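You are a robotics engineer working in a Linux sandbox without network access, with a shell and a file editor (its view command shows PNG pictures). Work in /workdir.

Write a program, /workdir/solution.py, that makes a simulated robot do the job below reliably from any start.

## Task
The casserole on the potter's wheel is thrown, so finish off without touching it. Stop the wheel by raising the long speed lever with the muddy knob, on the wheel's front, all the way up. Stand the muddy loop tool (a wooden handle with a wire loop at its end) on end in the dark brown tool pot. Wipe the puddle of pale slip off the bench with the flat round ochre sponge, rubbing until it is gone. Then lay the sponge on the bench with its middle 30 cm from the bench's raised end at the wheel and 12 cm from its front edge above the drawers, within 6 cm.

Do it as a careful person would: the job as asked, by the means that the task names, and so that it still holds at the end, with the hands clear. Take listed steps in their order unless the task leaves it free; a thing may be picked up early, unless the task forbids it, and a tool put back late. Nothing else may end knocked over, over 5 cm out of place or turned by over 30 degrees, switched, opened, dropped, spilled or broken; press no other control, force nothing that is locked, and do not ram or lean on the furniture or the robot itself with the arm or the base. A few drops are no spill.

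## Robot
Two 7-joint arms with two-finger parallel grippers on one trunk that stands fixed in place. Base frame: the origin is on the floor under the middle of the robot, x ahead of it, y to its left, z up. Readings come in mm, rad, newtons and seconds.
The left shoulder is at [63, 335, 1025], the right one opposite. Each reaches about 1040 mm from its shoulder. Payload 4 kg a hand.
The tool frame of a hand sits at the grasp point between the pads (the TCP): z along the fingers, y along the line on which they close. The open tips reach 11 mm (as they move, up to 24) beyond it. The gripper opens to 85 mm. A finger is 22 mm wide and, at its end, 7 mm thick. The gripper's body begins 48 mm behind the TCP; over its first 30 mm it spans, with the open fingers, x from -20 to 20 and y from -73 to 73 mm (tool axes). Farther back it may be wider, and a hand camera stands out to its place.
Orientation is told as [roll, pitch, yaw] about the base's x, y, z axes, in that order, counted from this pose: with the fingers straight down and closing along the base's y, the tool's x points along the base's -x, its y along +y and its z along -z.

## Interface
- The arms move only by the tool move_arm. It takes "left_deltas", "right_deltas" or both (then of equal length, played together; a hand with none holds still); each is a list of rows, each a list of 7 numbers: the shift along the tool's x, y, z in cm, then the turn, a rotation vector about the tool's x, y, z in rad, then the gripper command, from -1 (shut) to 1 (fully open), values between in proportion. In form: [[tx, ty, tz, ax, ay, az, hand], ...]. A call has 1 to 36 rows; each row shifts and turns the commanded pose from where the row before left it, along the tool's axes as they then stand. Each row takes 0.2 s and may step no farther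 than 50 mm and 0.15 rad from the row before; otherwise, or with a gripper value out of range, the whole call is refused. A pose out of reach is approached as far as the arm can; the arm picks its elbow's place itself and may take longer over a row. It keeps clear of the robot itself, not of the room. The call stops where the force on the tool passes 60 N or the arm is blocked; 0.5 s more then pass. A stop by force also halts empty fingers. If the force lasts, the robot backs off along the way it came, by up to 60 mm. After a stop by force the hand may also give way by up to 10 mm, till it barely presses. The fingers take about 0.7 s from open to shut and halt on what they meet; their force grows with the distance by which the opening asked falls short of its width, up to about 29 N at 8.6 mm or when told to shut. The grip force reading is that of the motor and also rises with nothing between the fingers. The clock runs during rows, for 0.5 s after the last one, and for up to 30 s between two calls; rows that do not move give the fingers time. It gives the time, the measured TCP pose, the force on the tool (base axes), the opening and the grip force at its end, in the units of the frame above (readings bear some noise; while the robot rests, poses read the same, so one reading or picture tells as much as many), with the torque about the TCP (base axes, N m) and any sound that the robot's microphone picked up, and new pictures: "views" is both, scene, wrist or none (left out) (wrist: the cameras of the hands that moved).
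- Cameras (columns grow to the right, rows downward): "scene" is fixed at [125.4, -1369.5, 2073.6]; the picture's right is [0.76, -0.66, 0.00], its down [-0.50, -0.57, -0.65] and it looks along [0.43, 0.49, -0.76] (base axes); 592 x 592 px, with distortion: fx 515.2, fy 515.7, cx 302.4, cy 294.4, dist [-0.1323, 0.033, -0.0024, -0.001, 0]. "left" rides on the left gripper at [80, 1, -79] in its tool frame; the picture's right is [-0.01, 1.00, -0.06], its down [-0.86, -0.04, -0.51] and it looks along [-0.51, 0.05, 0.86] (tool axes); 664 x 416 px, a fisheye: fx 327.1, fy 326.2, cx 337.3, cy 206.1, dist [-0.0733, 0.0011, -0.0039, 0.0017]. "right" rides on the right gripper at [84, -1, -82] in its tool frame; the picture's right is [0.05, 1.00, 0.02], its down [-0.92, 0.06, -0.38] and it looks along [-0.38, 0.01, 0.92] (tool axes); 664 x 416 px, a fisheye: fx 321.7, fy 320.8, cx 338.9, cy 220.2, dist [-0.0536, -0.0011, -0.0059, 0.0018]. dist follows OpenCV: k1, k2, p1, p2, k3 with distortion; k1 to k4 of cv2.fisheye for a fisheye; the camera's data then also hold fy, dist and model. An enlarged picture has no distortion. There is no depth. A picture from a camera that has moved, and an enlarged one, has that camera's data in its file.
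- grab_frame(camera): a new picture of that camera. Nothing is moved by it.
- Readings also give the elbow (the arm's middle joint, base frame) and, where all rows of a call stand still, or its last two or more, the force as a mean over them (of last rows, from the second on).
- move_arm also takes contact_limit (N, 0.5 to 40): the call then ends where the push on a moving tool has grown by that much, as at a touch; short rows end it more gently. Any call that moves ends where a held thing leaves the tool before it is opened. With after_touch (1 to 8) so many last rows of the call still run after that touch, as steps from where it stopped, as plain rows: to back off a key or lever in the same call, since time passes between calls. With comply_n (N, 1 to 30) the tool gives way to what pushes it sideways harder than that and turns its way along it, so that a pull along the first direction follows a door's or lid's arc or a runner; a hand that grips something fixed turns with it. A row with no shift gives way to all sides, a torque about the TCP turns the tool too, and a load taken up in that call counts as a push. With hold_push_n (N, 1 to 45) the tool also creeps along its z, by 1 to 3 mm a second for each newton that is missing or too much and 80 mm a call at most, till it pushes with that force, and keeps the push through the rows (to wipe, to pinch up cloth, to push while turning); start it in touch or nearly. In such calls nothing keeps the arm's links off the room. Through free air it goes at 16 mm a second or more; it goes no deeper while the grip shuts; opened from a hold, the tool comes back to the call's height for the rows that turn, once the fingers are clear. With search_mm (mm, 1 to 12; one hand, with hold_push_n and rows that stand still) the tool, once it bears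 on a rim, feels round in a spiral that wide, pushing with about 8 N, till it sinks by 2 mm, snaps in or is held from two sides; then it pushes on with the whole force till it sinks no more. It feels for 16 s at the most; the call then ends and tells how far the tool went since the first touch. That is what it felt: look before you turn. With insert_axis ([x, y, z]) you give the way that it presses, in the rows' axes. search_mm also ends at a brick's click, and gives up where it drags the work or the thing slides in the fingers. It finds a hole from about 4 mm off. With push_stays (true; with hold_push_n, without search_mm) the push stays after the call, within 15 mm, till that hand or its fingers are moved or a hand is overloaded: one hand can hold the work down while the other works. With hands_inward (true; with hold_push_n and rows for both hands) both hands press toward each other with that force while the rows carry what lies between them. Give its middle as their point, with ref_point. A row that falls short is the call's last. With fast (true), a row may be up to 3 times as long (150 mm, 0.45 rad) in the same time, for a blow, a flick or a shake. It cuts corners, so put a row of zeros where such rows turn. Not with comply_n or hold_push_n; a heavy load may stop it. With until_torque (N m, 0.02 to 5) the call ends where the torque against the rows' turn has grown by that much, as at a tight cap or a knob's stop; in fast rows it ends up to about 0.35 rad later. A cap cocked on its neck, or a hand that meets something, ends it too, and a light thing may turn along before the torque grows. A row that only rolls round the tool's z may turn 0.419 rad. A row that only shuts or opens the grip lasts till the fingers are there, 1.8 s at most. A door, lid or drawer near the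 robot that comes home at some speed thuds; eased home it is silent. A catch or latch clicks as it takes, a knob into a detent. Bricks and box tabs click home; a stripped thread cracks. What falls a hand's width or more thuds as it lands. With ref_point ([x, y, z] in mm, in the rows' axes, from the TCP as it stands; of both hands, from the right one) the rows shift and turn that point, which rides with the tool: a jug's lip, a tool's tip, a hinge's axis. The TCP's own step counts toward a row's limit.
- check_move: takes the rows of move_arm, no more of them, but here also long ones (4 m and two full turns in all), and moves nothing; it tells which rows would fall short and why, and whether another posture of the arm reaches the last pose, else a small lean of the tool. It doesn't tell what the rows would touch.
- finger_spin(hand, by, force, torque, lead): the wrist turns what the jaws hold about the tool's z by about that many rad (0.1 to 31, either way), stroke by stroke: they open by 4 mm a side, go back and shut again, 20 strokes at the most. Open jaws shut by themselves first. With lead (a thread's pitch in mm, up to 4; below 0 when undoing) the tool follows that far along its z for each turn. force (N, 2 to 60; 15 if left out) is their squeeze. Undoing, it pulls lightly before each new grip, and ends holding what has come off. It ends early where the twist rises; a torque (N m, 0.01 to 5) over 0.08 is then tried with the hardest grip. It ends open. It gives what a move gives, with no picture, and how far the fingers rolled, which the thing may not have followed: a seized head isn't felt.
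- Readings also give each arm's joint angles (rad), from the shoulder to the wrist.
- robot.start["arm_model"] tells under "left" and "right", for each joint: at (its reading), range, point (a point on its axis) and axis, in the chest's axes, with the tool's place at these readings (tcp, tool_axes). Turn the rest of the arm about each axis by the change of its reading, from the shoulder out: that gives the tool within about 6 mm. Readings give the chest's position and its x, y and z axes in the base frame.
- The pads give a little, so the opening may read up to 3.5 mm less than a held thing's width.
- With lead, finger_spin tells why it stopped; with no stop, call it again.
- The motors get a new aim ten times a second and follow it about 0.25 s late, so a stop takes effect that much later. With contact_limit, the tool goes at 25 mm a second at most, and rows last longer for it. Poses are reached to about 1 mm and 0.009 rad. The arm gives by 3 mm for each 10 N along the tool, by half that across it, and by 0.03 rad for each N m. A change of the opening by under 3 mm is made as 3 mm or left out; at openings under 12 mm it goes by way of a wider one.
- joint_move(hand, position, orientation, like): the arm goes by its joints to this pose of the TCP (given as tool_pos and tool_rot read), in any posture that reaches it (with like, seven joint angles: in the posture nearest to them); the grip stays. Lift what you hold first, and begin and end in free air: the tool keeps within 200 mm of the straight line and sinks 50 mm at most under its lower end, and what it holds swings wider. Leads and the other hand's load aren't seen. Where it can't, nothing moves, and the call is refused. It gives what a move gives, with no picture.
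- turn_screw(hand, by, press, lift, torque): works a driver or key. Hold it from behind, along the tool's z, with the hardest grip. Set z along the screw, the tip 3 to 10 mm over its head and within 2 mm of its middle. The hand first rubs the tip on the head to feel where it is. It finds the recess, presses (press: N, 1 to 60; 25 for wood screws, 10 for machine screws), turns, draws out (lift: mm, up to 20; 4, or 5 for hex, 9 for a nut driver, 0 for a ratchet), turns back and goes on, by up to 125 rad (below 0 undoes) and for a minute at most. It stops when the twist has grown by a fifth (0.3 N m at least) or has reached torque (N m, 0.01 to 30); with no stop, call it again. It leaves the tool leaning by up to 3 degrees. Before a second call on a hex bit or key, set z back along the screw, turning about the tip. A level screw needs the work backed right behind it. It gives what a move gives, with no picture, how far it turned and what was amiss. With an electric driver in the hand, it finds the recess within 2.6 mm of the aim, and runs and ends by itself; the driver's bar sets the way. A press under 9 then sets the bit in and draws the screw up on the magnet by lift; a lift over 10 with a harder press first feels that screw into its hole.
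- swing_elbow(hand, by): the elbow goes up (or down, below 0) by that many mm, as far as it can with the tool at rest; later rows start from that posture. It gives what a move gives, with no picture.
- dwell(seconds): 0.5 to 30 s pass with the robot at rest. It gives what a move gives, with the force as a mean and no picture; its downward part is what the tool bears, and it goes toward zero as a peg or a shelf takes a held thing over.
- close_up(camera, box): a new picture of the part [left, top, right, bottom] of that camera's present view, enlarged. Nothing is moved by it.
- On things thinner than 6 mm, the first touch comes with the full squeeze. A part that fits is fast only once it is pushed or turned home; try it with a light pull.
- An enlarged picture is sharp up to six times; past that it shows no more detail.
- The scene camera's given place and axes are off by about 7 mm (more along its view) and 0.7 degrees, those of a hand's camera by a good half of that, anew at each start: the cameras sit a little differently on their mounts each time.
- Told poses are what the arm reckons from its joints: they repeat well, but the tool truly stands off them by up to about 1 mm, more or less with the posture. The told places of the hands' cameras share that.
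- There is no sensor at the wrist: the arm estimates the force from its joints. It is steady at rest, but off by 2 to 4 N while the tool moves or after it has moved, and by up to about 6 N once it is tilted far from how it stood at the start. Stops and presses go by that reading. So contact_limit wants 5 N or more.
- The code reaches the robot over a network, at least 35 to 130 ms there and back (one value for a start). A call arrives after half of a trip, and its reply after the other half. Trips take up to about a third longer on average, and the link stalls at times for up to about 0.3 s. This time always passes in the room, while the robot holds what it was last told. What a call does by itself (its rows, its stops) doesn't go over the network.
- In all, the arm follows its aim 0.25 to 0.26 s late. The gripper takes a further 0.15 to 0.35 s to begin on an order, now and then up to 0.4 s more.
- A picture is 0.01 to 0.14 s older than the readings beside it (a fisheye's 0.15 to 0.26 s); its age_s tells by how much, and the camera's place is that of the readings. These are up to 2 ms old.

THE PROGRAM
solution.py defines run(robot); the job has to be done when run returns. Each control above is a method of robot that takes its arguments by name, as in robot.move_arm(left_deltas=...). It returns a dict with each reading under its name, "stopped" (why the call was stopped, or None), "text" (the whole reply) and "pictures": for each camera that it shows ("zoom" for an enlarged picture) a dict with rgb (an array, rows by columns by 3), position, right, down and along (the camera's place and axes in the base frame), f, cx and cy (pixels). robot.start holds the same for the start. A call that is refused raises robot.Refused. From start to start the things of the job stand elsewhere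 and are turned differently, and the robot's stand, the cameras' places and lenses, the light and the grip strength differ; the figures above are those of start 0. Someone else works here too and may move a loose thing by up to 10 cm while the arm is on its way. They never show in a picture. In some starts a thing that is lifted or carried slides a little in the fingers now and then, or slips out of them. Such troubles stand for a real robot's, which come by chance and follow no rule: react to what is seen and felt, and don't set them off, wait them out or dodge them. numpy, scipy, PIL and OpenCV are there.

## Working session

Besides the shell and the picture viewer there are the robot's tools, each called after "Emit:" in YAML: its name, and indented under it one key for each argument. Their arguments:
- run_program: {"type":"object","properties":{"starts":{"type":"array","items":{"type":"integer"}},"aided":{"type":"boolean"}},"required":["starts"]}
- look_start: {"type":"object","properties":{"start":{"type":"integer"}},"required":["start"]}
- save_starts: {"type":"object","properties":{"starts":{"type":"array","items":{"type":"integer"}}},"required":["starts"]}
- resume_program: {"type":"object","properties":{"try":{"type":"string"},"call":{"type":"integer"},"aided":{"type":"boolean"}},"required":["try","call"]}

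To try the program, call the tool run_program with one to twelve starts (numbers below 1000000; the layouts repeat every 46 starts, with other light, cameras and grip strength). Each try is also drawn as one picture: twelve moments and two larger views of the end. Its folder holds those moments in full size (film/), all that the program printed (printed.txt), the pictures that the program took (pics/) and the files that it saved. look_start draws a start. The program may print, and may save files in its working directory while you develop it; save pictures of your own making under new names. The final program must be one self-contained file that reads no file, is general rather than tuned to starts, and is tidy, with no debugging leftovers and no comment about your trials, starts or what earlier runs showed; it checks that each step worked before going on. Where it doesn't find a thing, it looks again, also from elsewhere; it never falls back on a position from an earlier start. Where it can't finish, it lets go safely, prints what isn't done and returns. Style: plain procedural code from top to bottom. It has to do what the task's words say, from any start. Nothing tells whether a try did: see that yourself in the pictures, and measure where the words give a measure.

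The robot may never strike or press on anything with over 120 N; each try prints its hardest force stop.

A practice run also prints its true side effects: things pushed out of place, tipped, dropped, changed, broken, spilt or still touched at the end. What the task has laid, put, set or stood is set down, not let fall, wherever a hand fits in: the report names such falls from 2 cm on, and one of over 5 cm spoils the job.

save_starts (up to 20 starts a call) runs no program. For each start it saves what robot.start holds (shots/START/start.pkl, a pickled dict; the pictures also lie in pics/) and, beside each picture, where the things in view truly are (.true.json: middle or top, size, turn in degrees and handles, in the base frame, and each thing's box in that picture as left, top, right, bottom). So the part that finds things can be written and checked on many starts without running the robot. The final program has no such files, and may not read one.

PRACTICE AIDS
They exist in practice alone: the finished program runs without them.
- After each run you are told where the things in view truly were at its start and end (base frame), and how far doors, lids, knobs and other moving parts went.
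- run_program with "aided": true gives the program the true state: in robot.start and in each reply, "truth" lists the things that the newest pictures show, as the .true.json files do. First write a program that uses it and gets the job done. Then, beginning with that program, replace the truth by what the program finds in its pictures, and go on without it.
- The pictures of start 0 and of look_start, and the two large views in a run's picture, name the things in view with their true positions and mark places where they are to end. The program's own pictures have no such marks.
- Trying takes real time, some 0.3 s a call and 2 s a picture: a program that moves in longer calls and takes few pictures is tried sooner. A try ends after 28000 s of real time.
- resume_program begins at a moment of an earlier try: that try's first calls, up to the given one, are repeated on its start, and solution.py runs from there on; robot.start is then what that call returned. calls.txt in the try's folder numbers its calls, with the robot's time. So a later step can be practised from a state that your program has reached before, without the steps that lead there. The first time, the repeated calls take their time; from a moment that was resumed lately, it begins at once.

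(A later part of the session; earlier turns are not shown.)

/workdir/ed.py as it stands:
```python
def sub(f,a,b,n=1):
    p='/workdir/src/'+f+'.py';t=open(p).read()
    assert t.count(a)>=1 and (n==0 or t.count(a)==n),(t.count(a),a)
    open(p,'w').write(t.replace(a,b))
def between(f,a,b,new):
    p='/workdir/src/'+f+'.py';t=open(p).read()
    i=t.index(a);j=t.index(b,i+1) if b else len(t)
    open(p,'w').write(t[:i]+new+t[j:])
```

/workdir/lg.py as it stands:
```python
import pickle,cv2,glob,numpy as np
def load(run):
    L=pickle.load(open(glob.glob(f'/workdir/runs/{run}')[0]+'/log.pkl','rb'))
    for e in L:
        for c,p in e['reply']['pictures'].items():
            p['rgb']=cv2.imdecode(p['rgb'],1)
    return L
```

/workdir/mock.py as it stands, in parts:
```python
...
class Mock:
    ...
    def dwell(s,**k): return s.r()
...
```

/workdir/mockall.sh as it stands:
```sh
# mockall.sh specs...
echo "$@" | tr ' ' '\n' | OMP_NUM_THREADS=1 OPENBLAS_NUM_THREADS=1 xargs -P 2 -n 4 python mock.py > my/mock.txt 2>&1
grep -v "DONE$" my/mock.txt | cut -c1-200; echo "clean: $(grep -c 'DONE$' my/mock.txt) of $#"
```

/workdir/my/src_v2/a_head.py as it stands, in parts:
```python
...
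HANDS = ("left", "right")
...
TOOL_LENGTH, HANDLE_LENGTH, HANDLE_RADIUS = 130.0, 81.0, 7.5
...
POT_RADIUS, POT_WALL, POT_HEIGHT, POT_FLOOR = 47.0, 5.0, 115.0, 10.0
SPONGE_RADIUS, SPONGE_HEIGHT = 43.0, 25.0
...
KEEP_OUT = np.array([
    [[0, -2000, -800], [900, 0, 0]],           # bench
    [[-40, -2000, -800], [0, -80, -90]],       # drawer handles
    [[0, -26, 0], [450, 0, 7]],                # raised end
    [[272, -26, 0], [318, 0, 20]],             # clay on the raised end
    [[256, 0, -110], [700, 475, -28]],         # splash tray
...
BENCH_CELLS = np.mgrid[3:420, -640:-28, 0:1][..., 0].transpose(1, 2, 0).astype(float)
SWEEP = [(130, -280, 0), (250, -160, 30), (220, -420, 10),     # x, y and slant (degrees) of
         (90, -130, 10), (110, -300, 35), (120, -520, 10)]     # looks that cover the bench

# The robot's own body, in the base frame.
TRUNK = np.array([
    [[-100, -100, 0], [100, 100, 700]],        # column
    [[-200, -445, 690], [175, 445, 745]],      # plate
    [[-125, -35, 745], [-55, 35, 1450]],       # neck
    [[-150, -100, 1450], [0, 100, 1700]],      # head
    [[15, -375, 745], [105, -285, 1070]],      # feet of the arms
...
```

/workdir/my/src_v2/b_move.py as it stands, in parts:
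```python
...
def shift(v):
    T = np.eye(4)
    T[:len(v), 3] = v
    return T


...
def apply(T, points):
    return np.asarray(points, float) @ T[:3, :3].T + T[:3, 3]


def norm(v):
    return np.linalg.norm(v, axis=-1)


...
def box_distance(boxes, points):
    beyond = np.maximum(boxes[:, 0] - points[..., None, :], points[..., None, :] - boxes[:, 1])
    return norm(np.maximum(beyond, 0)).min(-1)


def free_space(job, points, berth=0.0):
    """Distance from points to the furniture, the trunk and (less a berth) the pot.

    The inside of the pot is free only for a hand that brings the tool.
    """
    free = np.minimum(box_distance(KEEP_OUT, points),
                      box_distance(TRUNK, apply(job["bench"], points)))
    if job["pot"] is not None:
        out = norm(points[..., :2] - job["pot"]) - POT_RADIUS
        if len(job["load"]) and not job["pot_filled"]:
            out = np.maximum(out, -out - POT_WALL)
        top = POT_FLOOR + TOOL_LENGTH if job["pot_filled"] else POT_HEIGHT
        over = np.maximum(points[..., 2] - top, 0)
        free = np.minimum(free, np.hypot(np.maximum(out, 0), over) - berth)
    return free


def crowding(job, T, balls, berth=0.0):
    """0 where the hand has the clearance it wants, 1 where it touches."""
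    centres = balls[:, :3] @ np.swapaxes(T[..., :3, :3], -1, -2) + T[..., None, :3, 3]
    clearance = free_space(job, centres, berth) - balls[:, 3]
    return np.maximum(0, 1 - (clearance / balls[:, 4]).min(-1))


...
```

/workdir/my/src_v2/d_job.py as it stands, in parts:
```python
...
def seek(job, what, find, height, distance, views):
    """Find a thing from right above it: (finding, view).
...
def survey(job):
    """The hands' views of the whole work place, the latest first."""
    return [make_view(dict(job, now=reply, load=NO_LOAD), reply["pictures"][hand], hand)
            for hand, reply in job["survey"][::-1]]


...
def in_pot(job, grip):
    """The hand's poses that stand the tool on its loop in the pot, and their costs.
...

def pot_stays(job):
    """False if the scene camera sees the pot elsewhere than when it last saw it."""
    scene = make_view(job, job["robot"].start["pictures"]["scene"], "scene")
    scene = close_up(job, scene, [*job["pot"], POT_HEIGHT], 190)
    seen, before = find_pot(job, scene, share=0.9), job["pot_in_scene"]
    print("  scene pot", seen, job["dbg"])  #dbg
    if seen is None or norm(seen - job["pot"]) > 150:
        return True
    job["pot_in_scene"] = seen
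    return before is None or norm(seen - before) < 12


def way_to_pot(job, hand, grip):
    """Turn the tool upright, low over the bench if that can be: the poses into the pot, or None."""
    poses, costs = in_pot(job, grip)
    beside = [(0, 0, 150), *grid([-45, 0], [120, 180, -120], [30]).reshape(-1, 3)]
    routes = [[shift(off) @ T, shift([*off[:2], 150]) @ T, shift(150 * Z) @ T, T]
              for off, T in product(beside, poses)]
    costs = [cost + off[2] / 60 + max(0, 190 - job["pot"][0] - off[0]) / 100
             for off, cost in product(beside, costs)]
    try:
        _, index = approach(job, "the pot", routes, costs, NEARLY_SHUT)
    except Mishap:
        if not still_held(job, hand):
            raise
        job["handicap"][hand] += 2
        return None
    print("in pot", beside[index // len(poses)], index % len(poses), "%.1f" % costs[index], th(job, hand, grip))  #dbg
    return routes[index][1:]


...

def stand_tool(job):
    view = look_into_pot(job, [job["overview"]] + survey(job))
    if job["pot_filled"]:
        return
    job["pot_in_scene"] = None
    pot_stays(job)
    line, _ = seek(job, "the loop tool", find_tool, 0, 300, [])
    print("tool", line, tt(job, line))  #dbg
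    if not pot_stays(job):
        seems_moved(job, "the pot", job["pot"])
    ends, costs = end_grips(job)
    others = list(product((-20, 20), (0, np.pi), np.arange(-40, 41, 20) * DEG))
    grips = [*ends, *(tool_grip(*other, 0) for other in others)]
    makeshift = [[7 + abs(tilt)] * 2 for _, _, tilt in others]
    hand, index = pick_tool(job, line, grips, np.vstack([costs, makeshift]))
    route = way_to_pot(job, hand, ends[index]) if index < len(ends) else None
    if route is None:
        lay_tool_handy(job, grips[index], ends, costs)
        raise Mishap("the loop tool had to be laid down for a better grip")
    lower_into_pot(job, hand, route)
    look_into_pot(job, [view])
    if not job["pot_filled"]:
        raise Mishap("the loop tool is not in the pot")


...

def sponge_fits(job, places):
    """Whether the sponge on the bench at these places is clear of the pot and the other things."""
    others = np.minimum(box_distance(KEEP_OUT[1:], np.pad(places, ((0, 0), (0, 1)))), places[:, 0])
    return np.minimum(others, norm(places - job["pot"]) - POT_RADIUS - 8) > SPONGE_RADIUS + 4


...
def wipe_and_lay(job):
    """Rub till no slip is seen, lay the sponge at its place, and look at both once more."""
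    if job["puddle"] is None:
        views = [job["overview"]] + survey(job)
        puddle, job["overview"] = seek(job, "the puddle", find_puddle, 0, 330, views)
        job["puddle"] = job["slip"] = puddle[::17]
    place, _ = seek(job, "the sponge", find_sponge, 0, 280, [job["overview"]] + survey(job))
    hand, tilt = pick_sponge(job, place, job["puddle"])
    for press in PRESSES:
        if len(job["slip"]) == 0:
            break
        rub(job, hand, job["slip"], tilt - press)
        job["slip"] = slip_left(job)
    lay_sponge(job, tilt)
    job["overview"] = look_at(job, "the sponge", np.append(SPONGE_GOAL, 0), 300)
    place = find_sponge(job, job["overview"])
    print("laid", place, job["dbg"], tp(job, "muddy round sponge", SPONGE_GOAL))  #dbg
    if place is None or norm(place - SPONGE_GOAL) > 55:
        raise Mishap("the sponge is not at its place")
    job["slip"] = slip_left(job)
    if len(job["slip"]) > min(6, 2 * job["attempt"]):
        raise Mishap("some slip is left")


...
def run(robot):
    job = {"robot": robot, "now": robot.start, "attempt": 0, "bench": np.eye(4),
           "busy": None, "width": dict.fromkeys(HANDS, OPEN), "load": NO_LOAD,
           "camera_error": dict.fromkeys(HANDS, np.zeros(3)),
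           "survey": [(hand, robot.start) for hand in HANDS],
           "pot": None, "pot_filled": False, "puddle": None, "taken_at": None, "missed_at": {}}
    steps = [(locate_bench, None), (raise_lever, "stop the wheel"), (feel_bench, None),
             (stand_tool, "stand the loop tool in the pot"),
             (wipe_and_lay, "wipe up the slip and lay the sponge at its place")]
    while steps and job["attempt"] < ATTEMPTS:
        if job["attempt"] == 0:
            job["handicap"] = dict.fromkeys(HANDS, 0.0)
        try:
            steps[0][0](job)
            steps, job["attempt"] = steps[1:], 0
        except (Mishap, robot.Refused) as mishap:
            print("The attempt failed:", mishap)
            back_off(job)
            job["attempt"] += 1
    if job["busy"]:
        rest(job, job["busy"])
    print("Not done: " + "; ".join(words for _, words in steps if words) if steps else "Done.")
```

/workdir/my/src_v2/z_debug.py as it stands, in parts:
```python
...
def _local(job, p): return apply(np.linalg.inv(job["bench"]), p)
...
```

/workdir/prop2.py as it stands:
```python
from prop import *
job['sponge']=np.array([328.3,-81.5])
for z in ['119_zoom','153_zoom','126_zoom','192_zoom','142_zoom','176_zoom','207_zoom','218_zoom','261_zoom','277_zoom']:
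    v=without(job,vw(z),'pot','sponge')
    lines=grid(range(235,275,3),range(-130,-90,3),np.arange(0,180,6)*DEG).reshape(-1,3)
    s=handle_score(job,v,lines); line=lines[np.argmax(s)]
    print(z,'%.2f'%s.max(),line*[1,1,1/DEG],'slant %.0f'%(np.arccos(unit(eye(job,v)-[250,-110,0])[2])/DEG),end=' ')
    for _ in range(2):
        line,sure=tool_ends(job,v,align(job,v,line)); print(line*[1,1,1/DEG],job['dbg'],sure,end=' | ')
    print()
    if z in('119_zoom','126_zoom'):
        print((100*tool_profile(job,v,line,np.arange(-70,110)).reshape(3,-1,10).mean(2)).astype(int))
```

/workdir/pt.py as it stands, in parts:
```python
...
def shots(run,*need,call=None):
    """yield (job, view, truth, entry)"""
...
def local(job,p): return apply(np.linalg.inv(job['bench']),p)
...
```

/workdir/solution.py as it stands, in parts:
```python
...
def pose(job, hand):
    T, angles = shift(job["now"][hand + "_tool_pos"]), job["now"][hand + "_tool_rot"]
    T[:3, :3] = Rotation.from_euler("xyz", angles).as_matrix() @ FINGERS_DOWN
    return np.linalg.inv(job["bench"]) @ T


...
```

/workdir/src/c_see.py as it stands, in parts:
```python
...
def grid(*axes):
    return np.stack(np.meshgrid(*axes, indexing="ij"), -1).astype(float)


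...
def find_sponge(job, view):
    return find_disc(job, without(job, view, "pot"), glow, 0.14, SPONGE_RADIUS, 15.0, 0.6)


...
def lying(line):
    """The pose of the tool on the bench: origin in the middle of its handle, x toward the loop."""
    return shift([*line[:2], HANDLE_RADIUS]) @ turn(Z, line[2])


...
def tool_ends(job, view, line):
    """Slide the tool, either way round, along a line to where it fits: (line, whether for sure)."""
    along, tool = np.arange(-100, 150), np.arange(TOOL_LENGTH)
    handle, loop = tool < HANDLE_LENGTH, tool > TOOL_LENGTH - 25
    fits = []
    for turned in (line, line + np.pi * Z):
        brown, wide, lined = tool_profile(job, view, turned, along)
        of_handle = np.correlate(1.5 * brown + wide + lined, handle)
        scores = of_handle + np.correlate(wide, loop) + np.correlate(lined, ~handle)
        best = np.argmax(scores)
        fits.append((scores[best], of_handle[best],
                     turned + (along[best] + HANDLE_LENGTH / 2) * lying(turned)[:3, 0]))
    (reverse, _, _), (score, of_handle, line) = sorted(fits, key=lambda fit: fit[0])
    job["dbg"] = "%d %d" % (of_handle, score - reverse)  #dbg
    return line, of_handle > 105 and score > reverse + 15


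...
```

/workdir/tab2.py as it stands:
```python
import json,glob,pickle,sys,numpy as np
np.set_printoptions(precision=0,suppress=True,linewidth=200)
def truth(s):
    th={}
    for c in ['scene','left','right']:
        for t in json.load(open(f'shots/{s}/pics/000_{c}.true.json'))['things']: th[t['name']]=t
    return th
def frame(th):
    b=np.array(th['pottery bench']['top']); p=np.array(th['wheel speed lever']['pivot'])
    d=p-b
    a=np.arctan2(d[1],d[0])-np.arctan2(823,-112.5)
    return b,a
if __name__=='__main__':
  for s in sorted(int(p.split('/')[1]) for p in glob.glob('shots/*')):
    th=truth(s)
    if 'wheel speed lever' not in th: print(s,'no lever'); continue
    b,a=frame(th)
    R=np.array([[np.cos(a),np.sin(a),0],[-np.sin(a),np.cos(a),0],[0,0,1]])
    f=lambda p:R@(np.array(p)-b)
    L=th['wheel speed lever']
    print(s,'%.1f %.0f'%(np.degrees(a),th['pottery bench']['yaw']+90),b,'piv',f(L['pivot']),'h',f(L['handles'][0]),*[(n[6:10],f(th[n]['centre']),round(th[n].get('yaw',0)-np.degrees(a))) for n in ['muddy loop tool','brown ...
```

```bash
cd /workdir && python - <<'E'
from ed import *
sub('c_see','''        fits.append((scores[best], of_handle[best],
                     turned + (along[best] + HANDLE_LENGTH / 2) * lying(turned)[:3, 0]))
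    (reverse, _, _), (score, of_handle, line) = sorted(fits, key=lambda fit: fit[0])
    job["dbg"] = "%d %d" % (of_handle, score - reverse)  #dbg
    return line, of_handle > 105 and score > reverse + 15
''','''        surplus = of_handle - np.correlate(0.8 * (lined != 0), handle)      # of the part in sight
        fits.append((scores[best], surplus[best],
                     turned + (along[best] + HANDLE_LENGTH / 2) * lying(turned)[:3, 0]))
    (reverse, _, _), (score, surplus, line) = sorted(fits, key=lambda fit: fit[0])
    job["dbg"] = "%d %d" % (surplus, score - reverse)  #dbg
    return line, surplus > 40 and score > reverse + 15
''')
sub('a_head','''SWEEP = [(130, -280, 0), (250, -160, 30), (220, -420, 10),     # x, y and slant (degrees) of
         (90, -130, 10), (110, -300, 35), (120, -520, 10)]     # looks that cover the bench
''','''SWEEP = [(130, -280, 0), (260, -130, 0), (220, -420, 10),      # x, y and slant (degrees) of
         (90, -130, 10), (250, -160, 30), (110, -300, 35),     # looks that cover the bench
         (120, -520, 10)]
''')
sub('b_move','''    """Distance from points to the furniture, the trunk and (less a berth) the pot.

    The inside of the pot is free only for a hand that brings the tool.
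    """
    free = np.minimum(box_distance(KEEP_OUT, points),
                      box_distance(TRUNK, apply(job["bench"], points)))
''','''    """Distance from points to the furniture, the trunk, the sponge and (less a berth) the pot.

    A hand that holds the tool may lift it off the sponge and bring it inside the pot.
    """
    free = np.minimum(box_distance(KEEP_OUT, points),
                      box_distance(TRUNK, apply(job["bench"], points)))
    if job["sponge"] is not None and not len(job["load"]):
        out = norm(points[..., :2] - job["sponge"]) - SPONGE_RADIUS
        free = np.minimum(free, np.maximum(out, points[..., 2] - SPONGE_HEIGHT))
''')
sub('d_job','''def way_to_pot(job, hand, grip):
    """Turn the tool upright, low over the bench if that can be: the poses into the pot, or None."""
    poses, costs = in_pot(job, grip)
    beside = [(0, 0, 150), *grid([-45, 0], [120, 180, -120], [30]).reshape(-1, 3)]
    routes = [[shift(off) @ T, shift([*off[:2], 150]) @ T, shift(150 * Z) @ T, T]
              for off, T in product(beside, poses)]
    costs = [cost + off[2] / 60 + max(0, 190 - job["pot"][0] - off[0]) / 100
             for off, cost in product(beside, costs)]
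''','''def way_to_pot(job, hand, grip):
    """Turn the tool upright, at best low over open bench: the poses into the pot, or None."""
    poses, costs = in_pot(job, grip)
    beside = np.vstack([150 * Z, *grid([-80, -40, 0], [-130, 130, 170, 210], [30])])
    routes = [[shift(off) @ T, shift([*off[:2], 150]) @ T, shift(150 * Z) @ T, T]
              for off, T in product(beside, poses)]
    spots = job["pot"] + beside[:, :2]
    room = np.minimum(room_around(job, spots), spots[:, 0] - 45)
    costs = np.add.outer(np.interp(room, [0, 140], [3, 0]), costs).ravel()
''')
sub('d_job','''def sponge_fits(job, places):
    """Whether the sponge on the bench at these places is clear of the pot and the other things."""
    others = np.minimum(box_distance(KEEP_OUT[1:], np.pad(places, ((0, 0), (0, 1)))), places[:, 0])
    return np.minimum(others, norm(places - job["pot"]) - POT_RADIUS - 8) > SPONGE_RADIUS + 4
''','''def sponge_fits(job, places):
    return room_around(job, places) > SPONGE_RADIUS + 4
''')
sub('b_move','''def crowding(job''','''def room_around(job, places):
    """How far places on the bench are from its front edge and from the things on it."""
    room = np.minimum(box_distance(KEEP_OUT[1:], np.pad(places, ((0, 0), (0, 1)))), places[:, 0])
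    if job["sponge"] is not None:
        room = np.minimum(room, norm(places - job["sponge"]) - SPONGE_RADIUS)
    return np.minimum(room, norm(places - job["pot"]) - POT_RADIUS - 8)


def crowding(job''')
sub('d_job','''def stand_tool(job):
    view''','''def stand_tool(job):
    job["sponge"] = find_sponge(job, job["overview"])
    print("sponge at", job["sponge"], job["sponge"] is None or tp(job, "muddy round sponge", job["sponge"]))  #dbg
    view''')
sub('d_job','others = list(product((-20, 20), (0','others = list(product((-20, 25), (0')
sub('d_job','''look at both once more."""
''','''look at both once more."""
    job["sponge"] = None      # from here on it is not something to keep clear of
''')
sub('d_job','''           "survey": [(hand, robot.start) for hand in HANDS],
           "pot": None, "pot_filled": False, "puddle": None, "taken_at": None, "missed_at": {}}''','''           "survey": [(hand, robot.start) for hand in HANDS], "taken_at": None, "missed_at": {},
           "pot": None, "pot_filled": False, "sponge": None, "puddle": None}''')
E
python prop2.py | grep zoom
cat > spg.py <<'E'
from pt import *
for run in sorted(os.path.basename(d) for d in glob.glob('runs/03[15]*')):
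    for job,v,tr,e in shots(run,'feel_bench','look_at',call='grab_frame'):
        s=find_sponge(job,v); print(run[9:],None if s is None else s-local(job,tr['muddy round sponge']['centre'])[:2],job['dbg'],end='; ')
E
python spg.py; time python mock.py -v 32 | grep -A3 "tool grip\|^in pot"
```

```text
119_zoom 0.28 [ 250. -115.   18.] slant 24 [284.9 -99.5 207.3] 69 39 True | [ 283.8 -100.6  203.9] 72 32 True | 
153_zoom 0.29 [ 250. -115.   18.] slant 24 [284.9 -99.2 206.2] 69 27 True | [285.4 -98.9 206.6] 67 24 True | 
126_zoom 0.28 [ 244. -112.   48.] slant 45 [270.4 -87.  221.7] 29 56 False | [271.8 -83.4 412.2] 2 6 False | 
192_zoom 0.32 [ 256. -103.   42.] slant 44 [269.2 -87.  222.6] 26 54 False | [268.9 -86.  225.8] 29 19 False | 
142_zoom 0.12 [ 265. -127.   48.] slant 45 [307.3 -88.6 219. ] -4 50 False | [306.5 -79.  226.1] 0 28 False | 
176_zoom 0.11 [ 265. -127.   48.] slant 45 [306.8 -89.6 218.7] -9 51 False | [313.7 -88.1 410.1] 0 0 False | 
207_zoom 0.10 [ 265. -127.   48.] slant 45 [309.1 -87.7 218.7] -3 52 False | [304.7 -83.  224.4] -2 48 False | 
218_zoom 0.35 [ 253. -106.   42.] slant 43 [270.9 -86.3 221.6] 26 53 False | [271.2 -84.4 227.3] 36 7 False | 
261_zoom 0.33 [ 253. -106.   42.] slant 49 [273.4 -84.5 222.2] -15 48 False | [274.1 -80.3 415.5] -6 0 False | 
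277_zoom 0.32 [ 259. -103.   42.] slant 40 [273.9 -85.9 221.4] 28 55 False | [274.2 -84.1 226.2] 37 13 False | 
132 [-1.8 -0. ] [68 70]; 137 None [0 0]; 183 None [0 0]; 39 [-0.   0.4] [74 75]; 42 [-6.   1.3] [ 0 83]; 45 None [0 0]; 82 None [0 0]; 85 None [0 0]; 86 [2.8 0.6] [68 72]; 88 [ 1.5 -0.2] [76 79]; 90 None [0 0]; 91 [ 0.2 -2.4] [73 74]; 174 None [0 6]; 177 None [0 0]; 178 None [0 0]; 229 None [0 0]; 275 [-3.5  1.4] [ 0 69]; 45 [-4.8 -1.6] [ 0 72]; 80 None [0 0]; 81 [-0.6 -0.3] [75 76]; 83 None [0 0]; 84 [-0.8  0.4] [77 78]; 87 [ 3.1 -3.4] [63 67]; 89 [-5.5 -0.7] [ 0 76]; Traceback (most recent call last):
  File "/workdir/mock.py", line 76, in <module>
    with contextlib.redirect_stdout(o): S.run(m)
                                        ~~~~~^^^
  File "d_job", line 575, in run
  File "d_job", line 412, in stand_tool
  File "d_job", line 346, in way_to_pot
    return _nx.concatenate(arrs, 0, dtype=dtype, casting=casting)
           ~~~~~~~~~~~~~~~^^^^^^^^^^^^^^^^^^^^^^^^^^^^^^^^^^^^^^^
ValueError: all the input arrays must have same number of dimensions, but the array at index 0 has 2 dimension(s) and the array at index 1 has 3 dimension(s)

real	0m6.503s
user	0m6.651s
sys	0m0.040s
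```

```bash
cd /workdir && python - <<'E'
from ed import *
sub('d_job','''    job["sponge"] = find_sponge(job, job["overview"])
    print("sponge at", job["sponge"], job["sponge"] is None or tp(job, "muddy round sponge", job["sponge"]))  #dbg
''','')
sub('d_job','''    pot_stays(job)
    line, _ =''','''    pot_stays(job)
    job["sponge"], _ = seek(job, "the sponge", find_sponge, 0, 280, [job["overview"]] + survey(job))
    print("sponge at", job["sponge"], tp(job, "muddy round sponge", job["sponge"]))  #dbg
    line, _ =''')
sub('d_job','*grid([-80, -40, 0], [-130, 130, 170, 210], [30])])','grid([-80, -40, 0], [-130, 130, 170, 210], [30]).reshape(-1, 3)])')
E
cat > spg.py <<'E'
from pt import *
for run in sorted(os.path.basename(d) for d in glob.glob('runs/03[15]*')):
    out=[]
    for need in (('feel_bench','look_at'),('locate_bench',),('look_into_pot',)):
      for job,v,tr,e in list(shots(run,*need,call='grab_frame'))[:2]:
        s=find_sponge(job,v); out.append('-' if s is None else '%.0f'%norm(s-local(job,tr['muddy round sponge']['centre'])[:2]))
      out.append('|')
    print(run[9:],*out)
E
python spg.py; time python mock.py -v 32 | grep -A22 "^pot" | head -40
```

```text
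132 2 | 7 19 | 2 2 |
137 - | - - | 6 - |
183 - | - - | 3 - |
39 0 | - 10 | 3 3 |
42 6 | - 15 | 7 - |
45 - | - 11 | 2 1 |
82 - | 5 4 | 4 3 |
85 - | - 13 | - 8 |
86 3 | - 13 | 4 4 |
88 2 | - 8 | 2 2 |
90 - | - 5 | 3 3 |
91 2 | - - | 4 5 |
174 - | 3 6 | 4 4 |
177 - | - 6 | 4 6 |
178 - | - - | 4 6 |
229 - | 16 9 | 4 3 |
275 4 | 23 6 | 1 1 |
45 5 | - 11 | 1 2 |
80 - | 7 8 | 3 - |
81 1 | - - | 4 3 |
83 - | - 2 | 9 10 |
84 1 | 12 7 | 2 3 |
87 5 | - 15 | - - |
89 6 | - 9 | 3 - |
pot [ 215. -321.] False 
  scene pot [ 215. -321.] 
   approach the sponge right  0.1
  seek the sponge [328. -82.   0.] right [328. -82.   0.] 
sponge at [328. -82.] 
   approach the loop tool right  1.3
  seek the loop tool [ 130 -280    0] right [ 101. -274.    0.] 
tool [ 101. -274.    1.] 
  scene pot [ 215. -321.] 
   approach the loop tool right  0.2
tool grip right 22 lean 24 cant 0 skew 0
  stays  
  stays  
  stays  
  width 15 [0.0, 0.0, 0.0]
   approach the middle of the bench right  1.1
   approach the pot right  1.7
in pot [ -80. -130.   30.] 21 1.1 
  scene pot [ 215. -321.] 
  lowered -0.0011211193547921994 None [0.0, 0.0, 0.0]
  held? 15 4.0
  beneath 120 0
   approach the pot right  0.2
--
pot [ 215. -321.] True 
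   approach the puddle right  0.1
  seek the puddle [ 228. -168.    0.] right [ 228. -168.    0.] 
   approach the sponge right  0.1
  seek the sponge [328. -82.   0.] right [328. -82.   0.] 
   approach the sponge right  1.4
sponge grip right [20. 12.] 0.0897456939062253 [328. -82.]  
  held? 50.0 4.0
   approach the puddle right  2.9
rub -40.0 0.10133290770741558 12 
  rubbed [0.0, 0.0, 0.0] 
  held? 50.0 4.0
   approach the wiped place right  2.8
  slip left 0 unseen 0 []
   approach a place on the bench right  1.4
   approach the sponge right  1.3
real	0m16.580s
user	0m16.512s
sys	0m0.250s
```

```bash
cd /workdir && python - <<'E'
from ed import *
sub('d_job','''job["sponge"], _ = seek(job, "the sponge", find_sponge, 0, 280, [job["overview"]] + survey(job))''','''job["sponge"], _ = seek(job, "the sponge", find_sponge, 0, 280, [view] + survey(job))''')
sub('d_job','''    room = np.minimum(room_around(job, spots), spots[:, 0] - 45)
    costs = np.add.outer(np.interp(room, [0, 140], [3, 0]), costs).ravel()
''','''    cramped = np.interp(room_around(job, spots), [0, 140], [3, 0])
    costs = np.add.outer(cramped + np.maximum(0, 185 - spots[:, 0]) / 40, costs).ravel()
''')
E
cat > src/y_drop.py <<'E'
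# ---- practice only: let the tool go at random moments to exercise the recovery
_play, _stand = play, stand_tool
_D = {"rows": None, "n": 0}
def play(job, hand, rows, **options):
    import sys
    names, f = [], sys._getframe()
    while f: names.append(f.f_code.co_name); f = f.f_back
    if _D["rows"] is not None and _D["where"] in names and len(job["load"]):
        k = max(1, int(np.ceil(_D["rows"] * len(rows)))); _D["rows"] = None
        _play(job, hand, rows[:k] + [[0, 0, 0, 0, 0, 0, -0.5]] * 3)
        print("DROP", _D["where"], k, len(rows), "loop at", apply(pose(job, hand), job["load"][-1, :3]), "end at", apply(pose(job, hand), job["load"][0, :3]))
        job["robot"].dwell(seconds=2.0)
        job["robot"].grab_frame(camera="scene")
        _D["dropped"] = True
        job["now"] = dict(job["now"], stopped="test drop")
        _play(job, hand, [[0, 0, 0, 0, 0, 0, -1]] * 2)
        job["now"] = dict(job["now"], stopped="test drop")
        return "test drop"
    return _play(job, hand, rows, **options)
_seek = seek
def seek(job, what, *a):
    if what == "the loop tool" and _D.pop("dropped", None):
        t = _T["muddy loop tool"]
        print("The tool LANDED", _local(job, t["centre"]), "tilt", t.get("tilt"), "pot", job["pot"])
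    return _seek(job, what, *a)
def stand_tool(job):
    rng = _D.setdefault("rng", np.random.default_rng(int(abs(job["bench"][0, 3]) * 1000)))
    if _D["rows"] is None and _D["n"] < DROPS:
        _D["n"] += 1; job["attempt"] = min(job["attempt"], 1)
        _D["where"], _D["rows"] = ("way_to_pot", rng.uniform(0.6, 1.0)) if rng.random() < 0.4 else ("lower_into_pot", rng.uniform(0, 0.9) ** 2)
    _stand(job)
def raise_lever(job): pass
def wipe_and_lay(job): pass
DROPS = 5
E
cat > builddrop.sh <<'E'
cd /workdir; for p in a_head b_move c_see d_job y_drop z_debug; do cat src/$p.py; echo; echo; done > solution.py
E
bash builddrop.sh; python -m py_compile solution.py; (bash mockall.sh $(cat my/uniq.txt) > my/mockout.txt 2>&1 &) ; cat my/uniq.txt
```

```text
0 46 92 1 2 3 4 5 51 97 143 6 52 98 7 8 9 55 10 11 12 58 13 59 14 15 107 16 17 63 109 18 19 20 112 158 21 22 160 23 69 24 25 26 72 27 73 28 166 29 30 76 122 31 77 123 32 33 34 35 36 37 38 39 40 41 42 43 44 45 91 137 183 86 132 85 82 88
```

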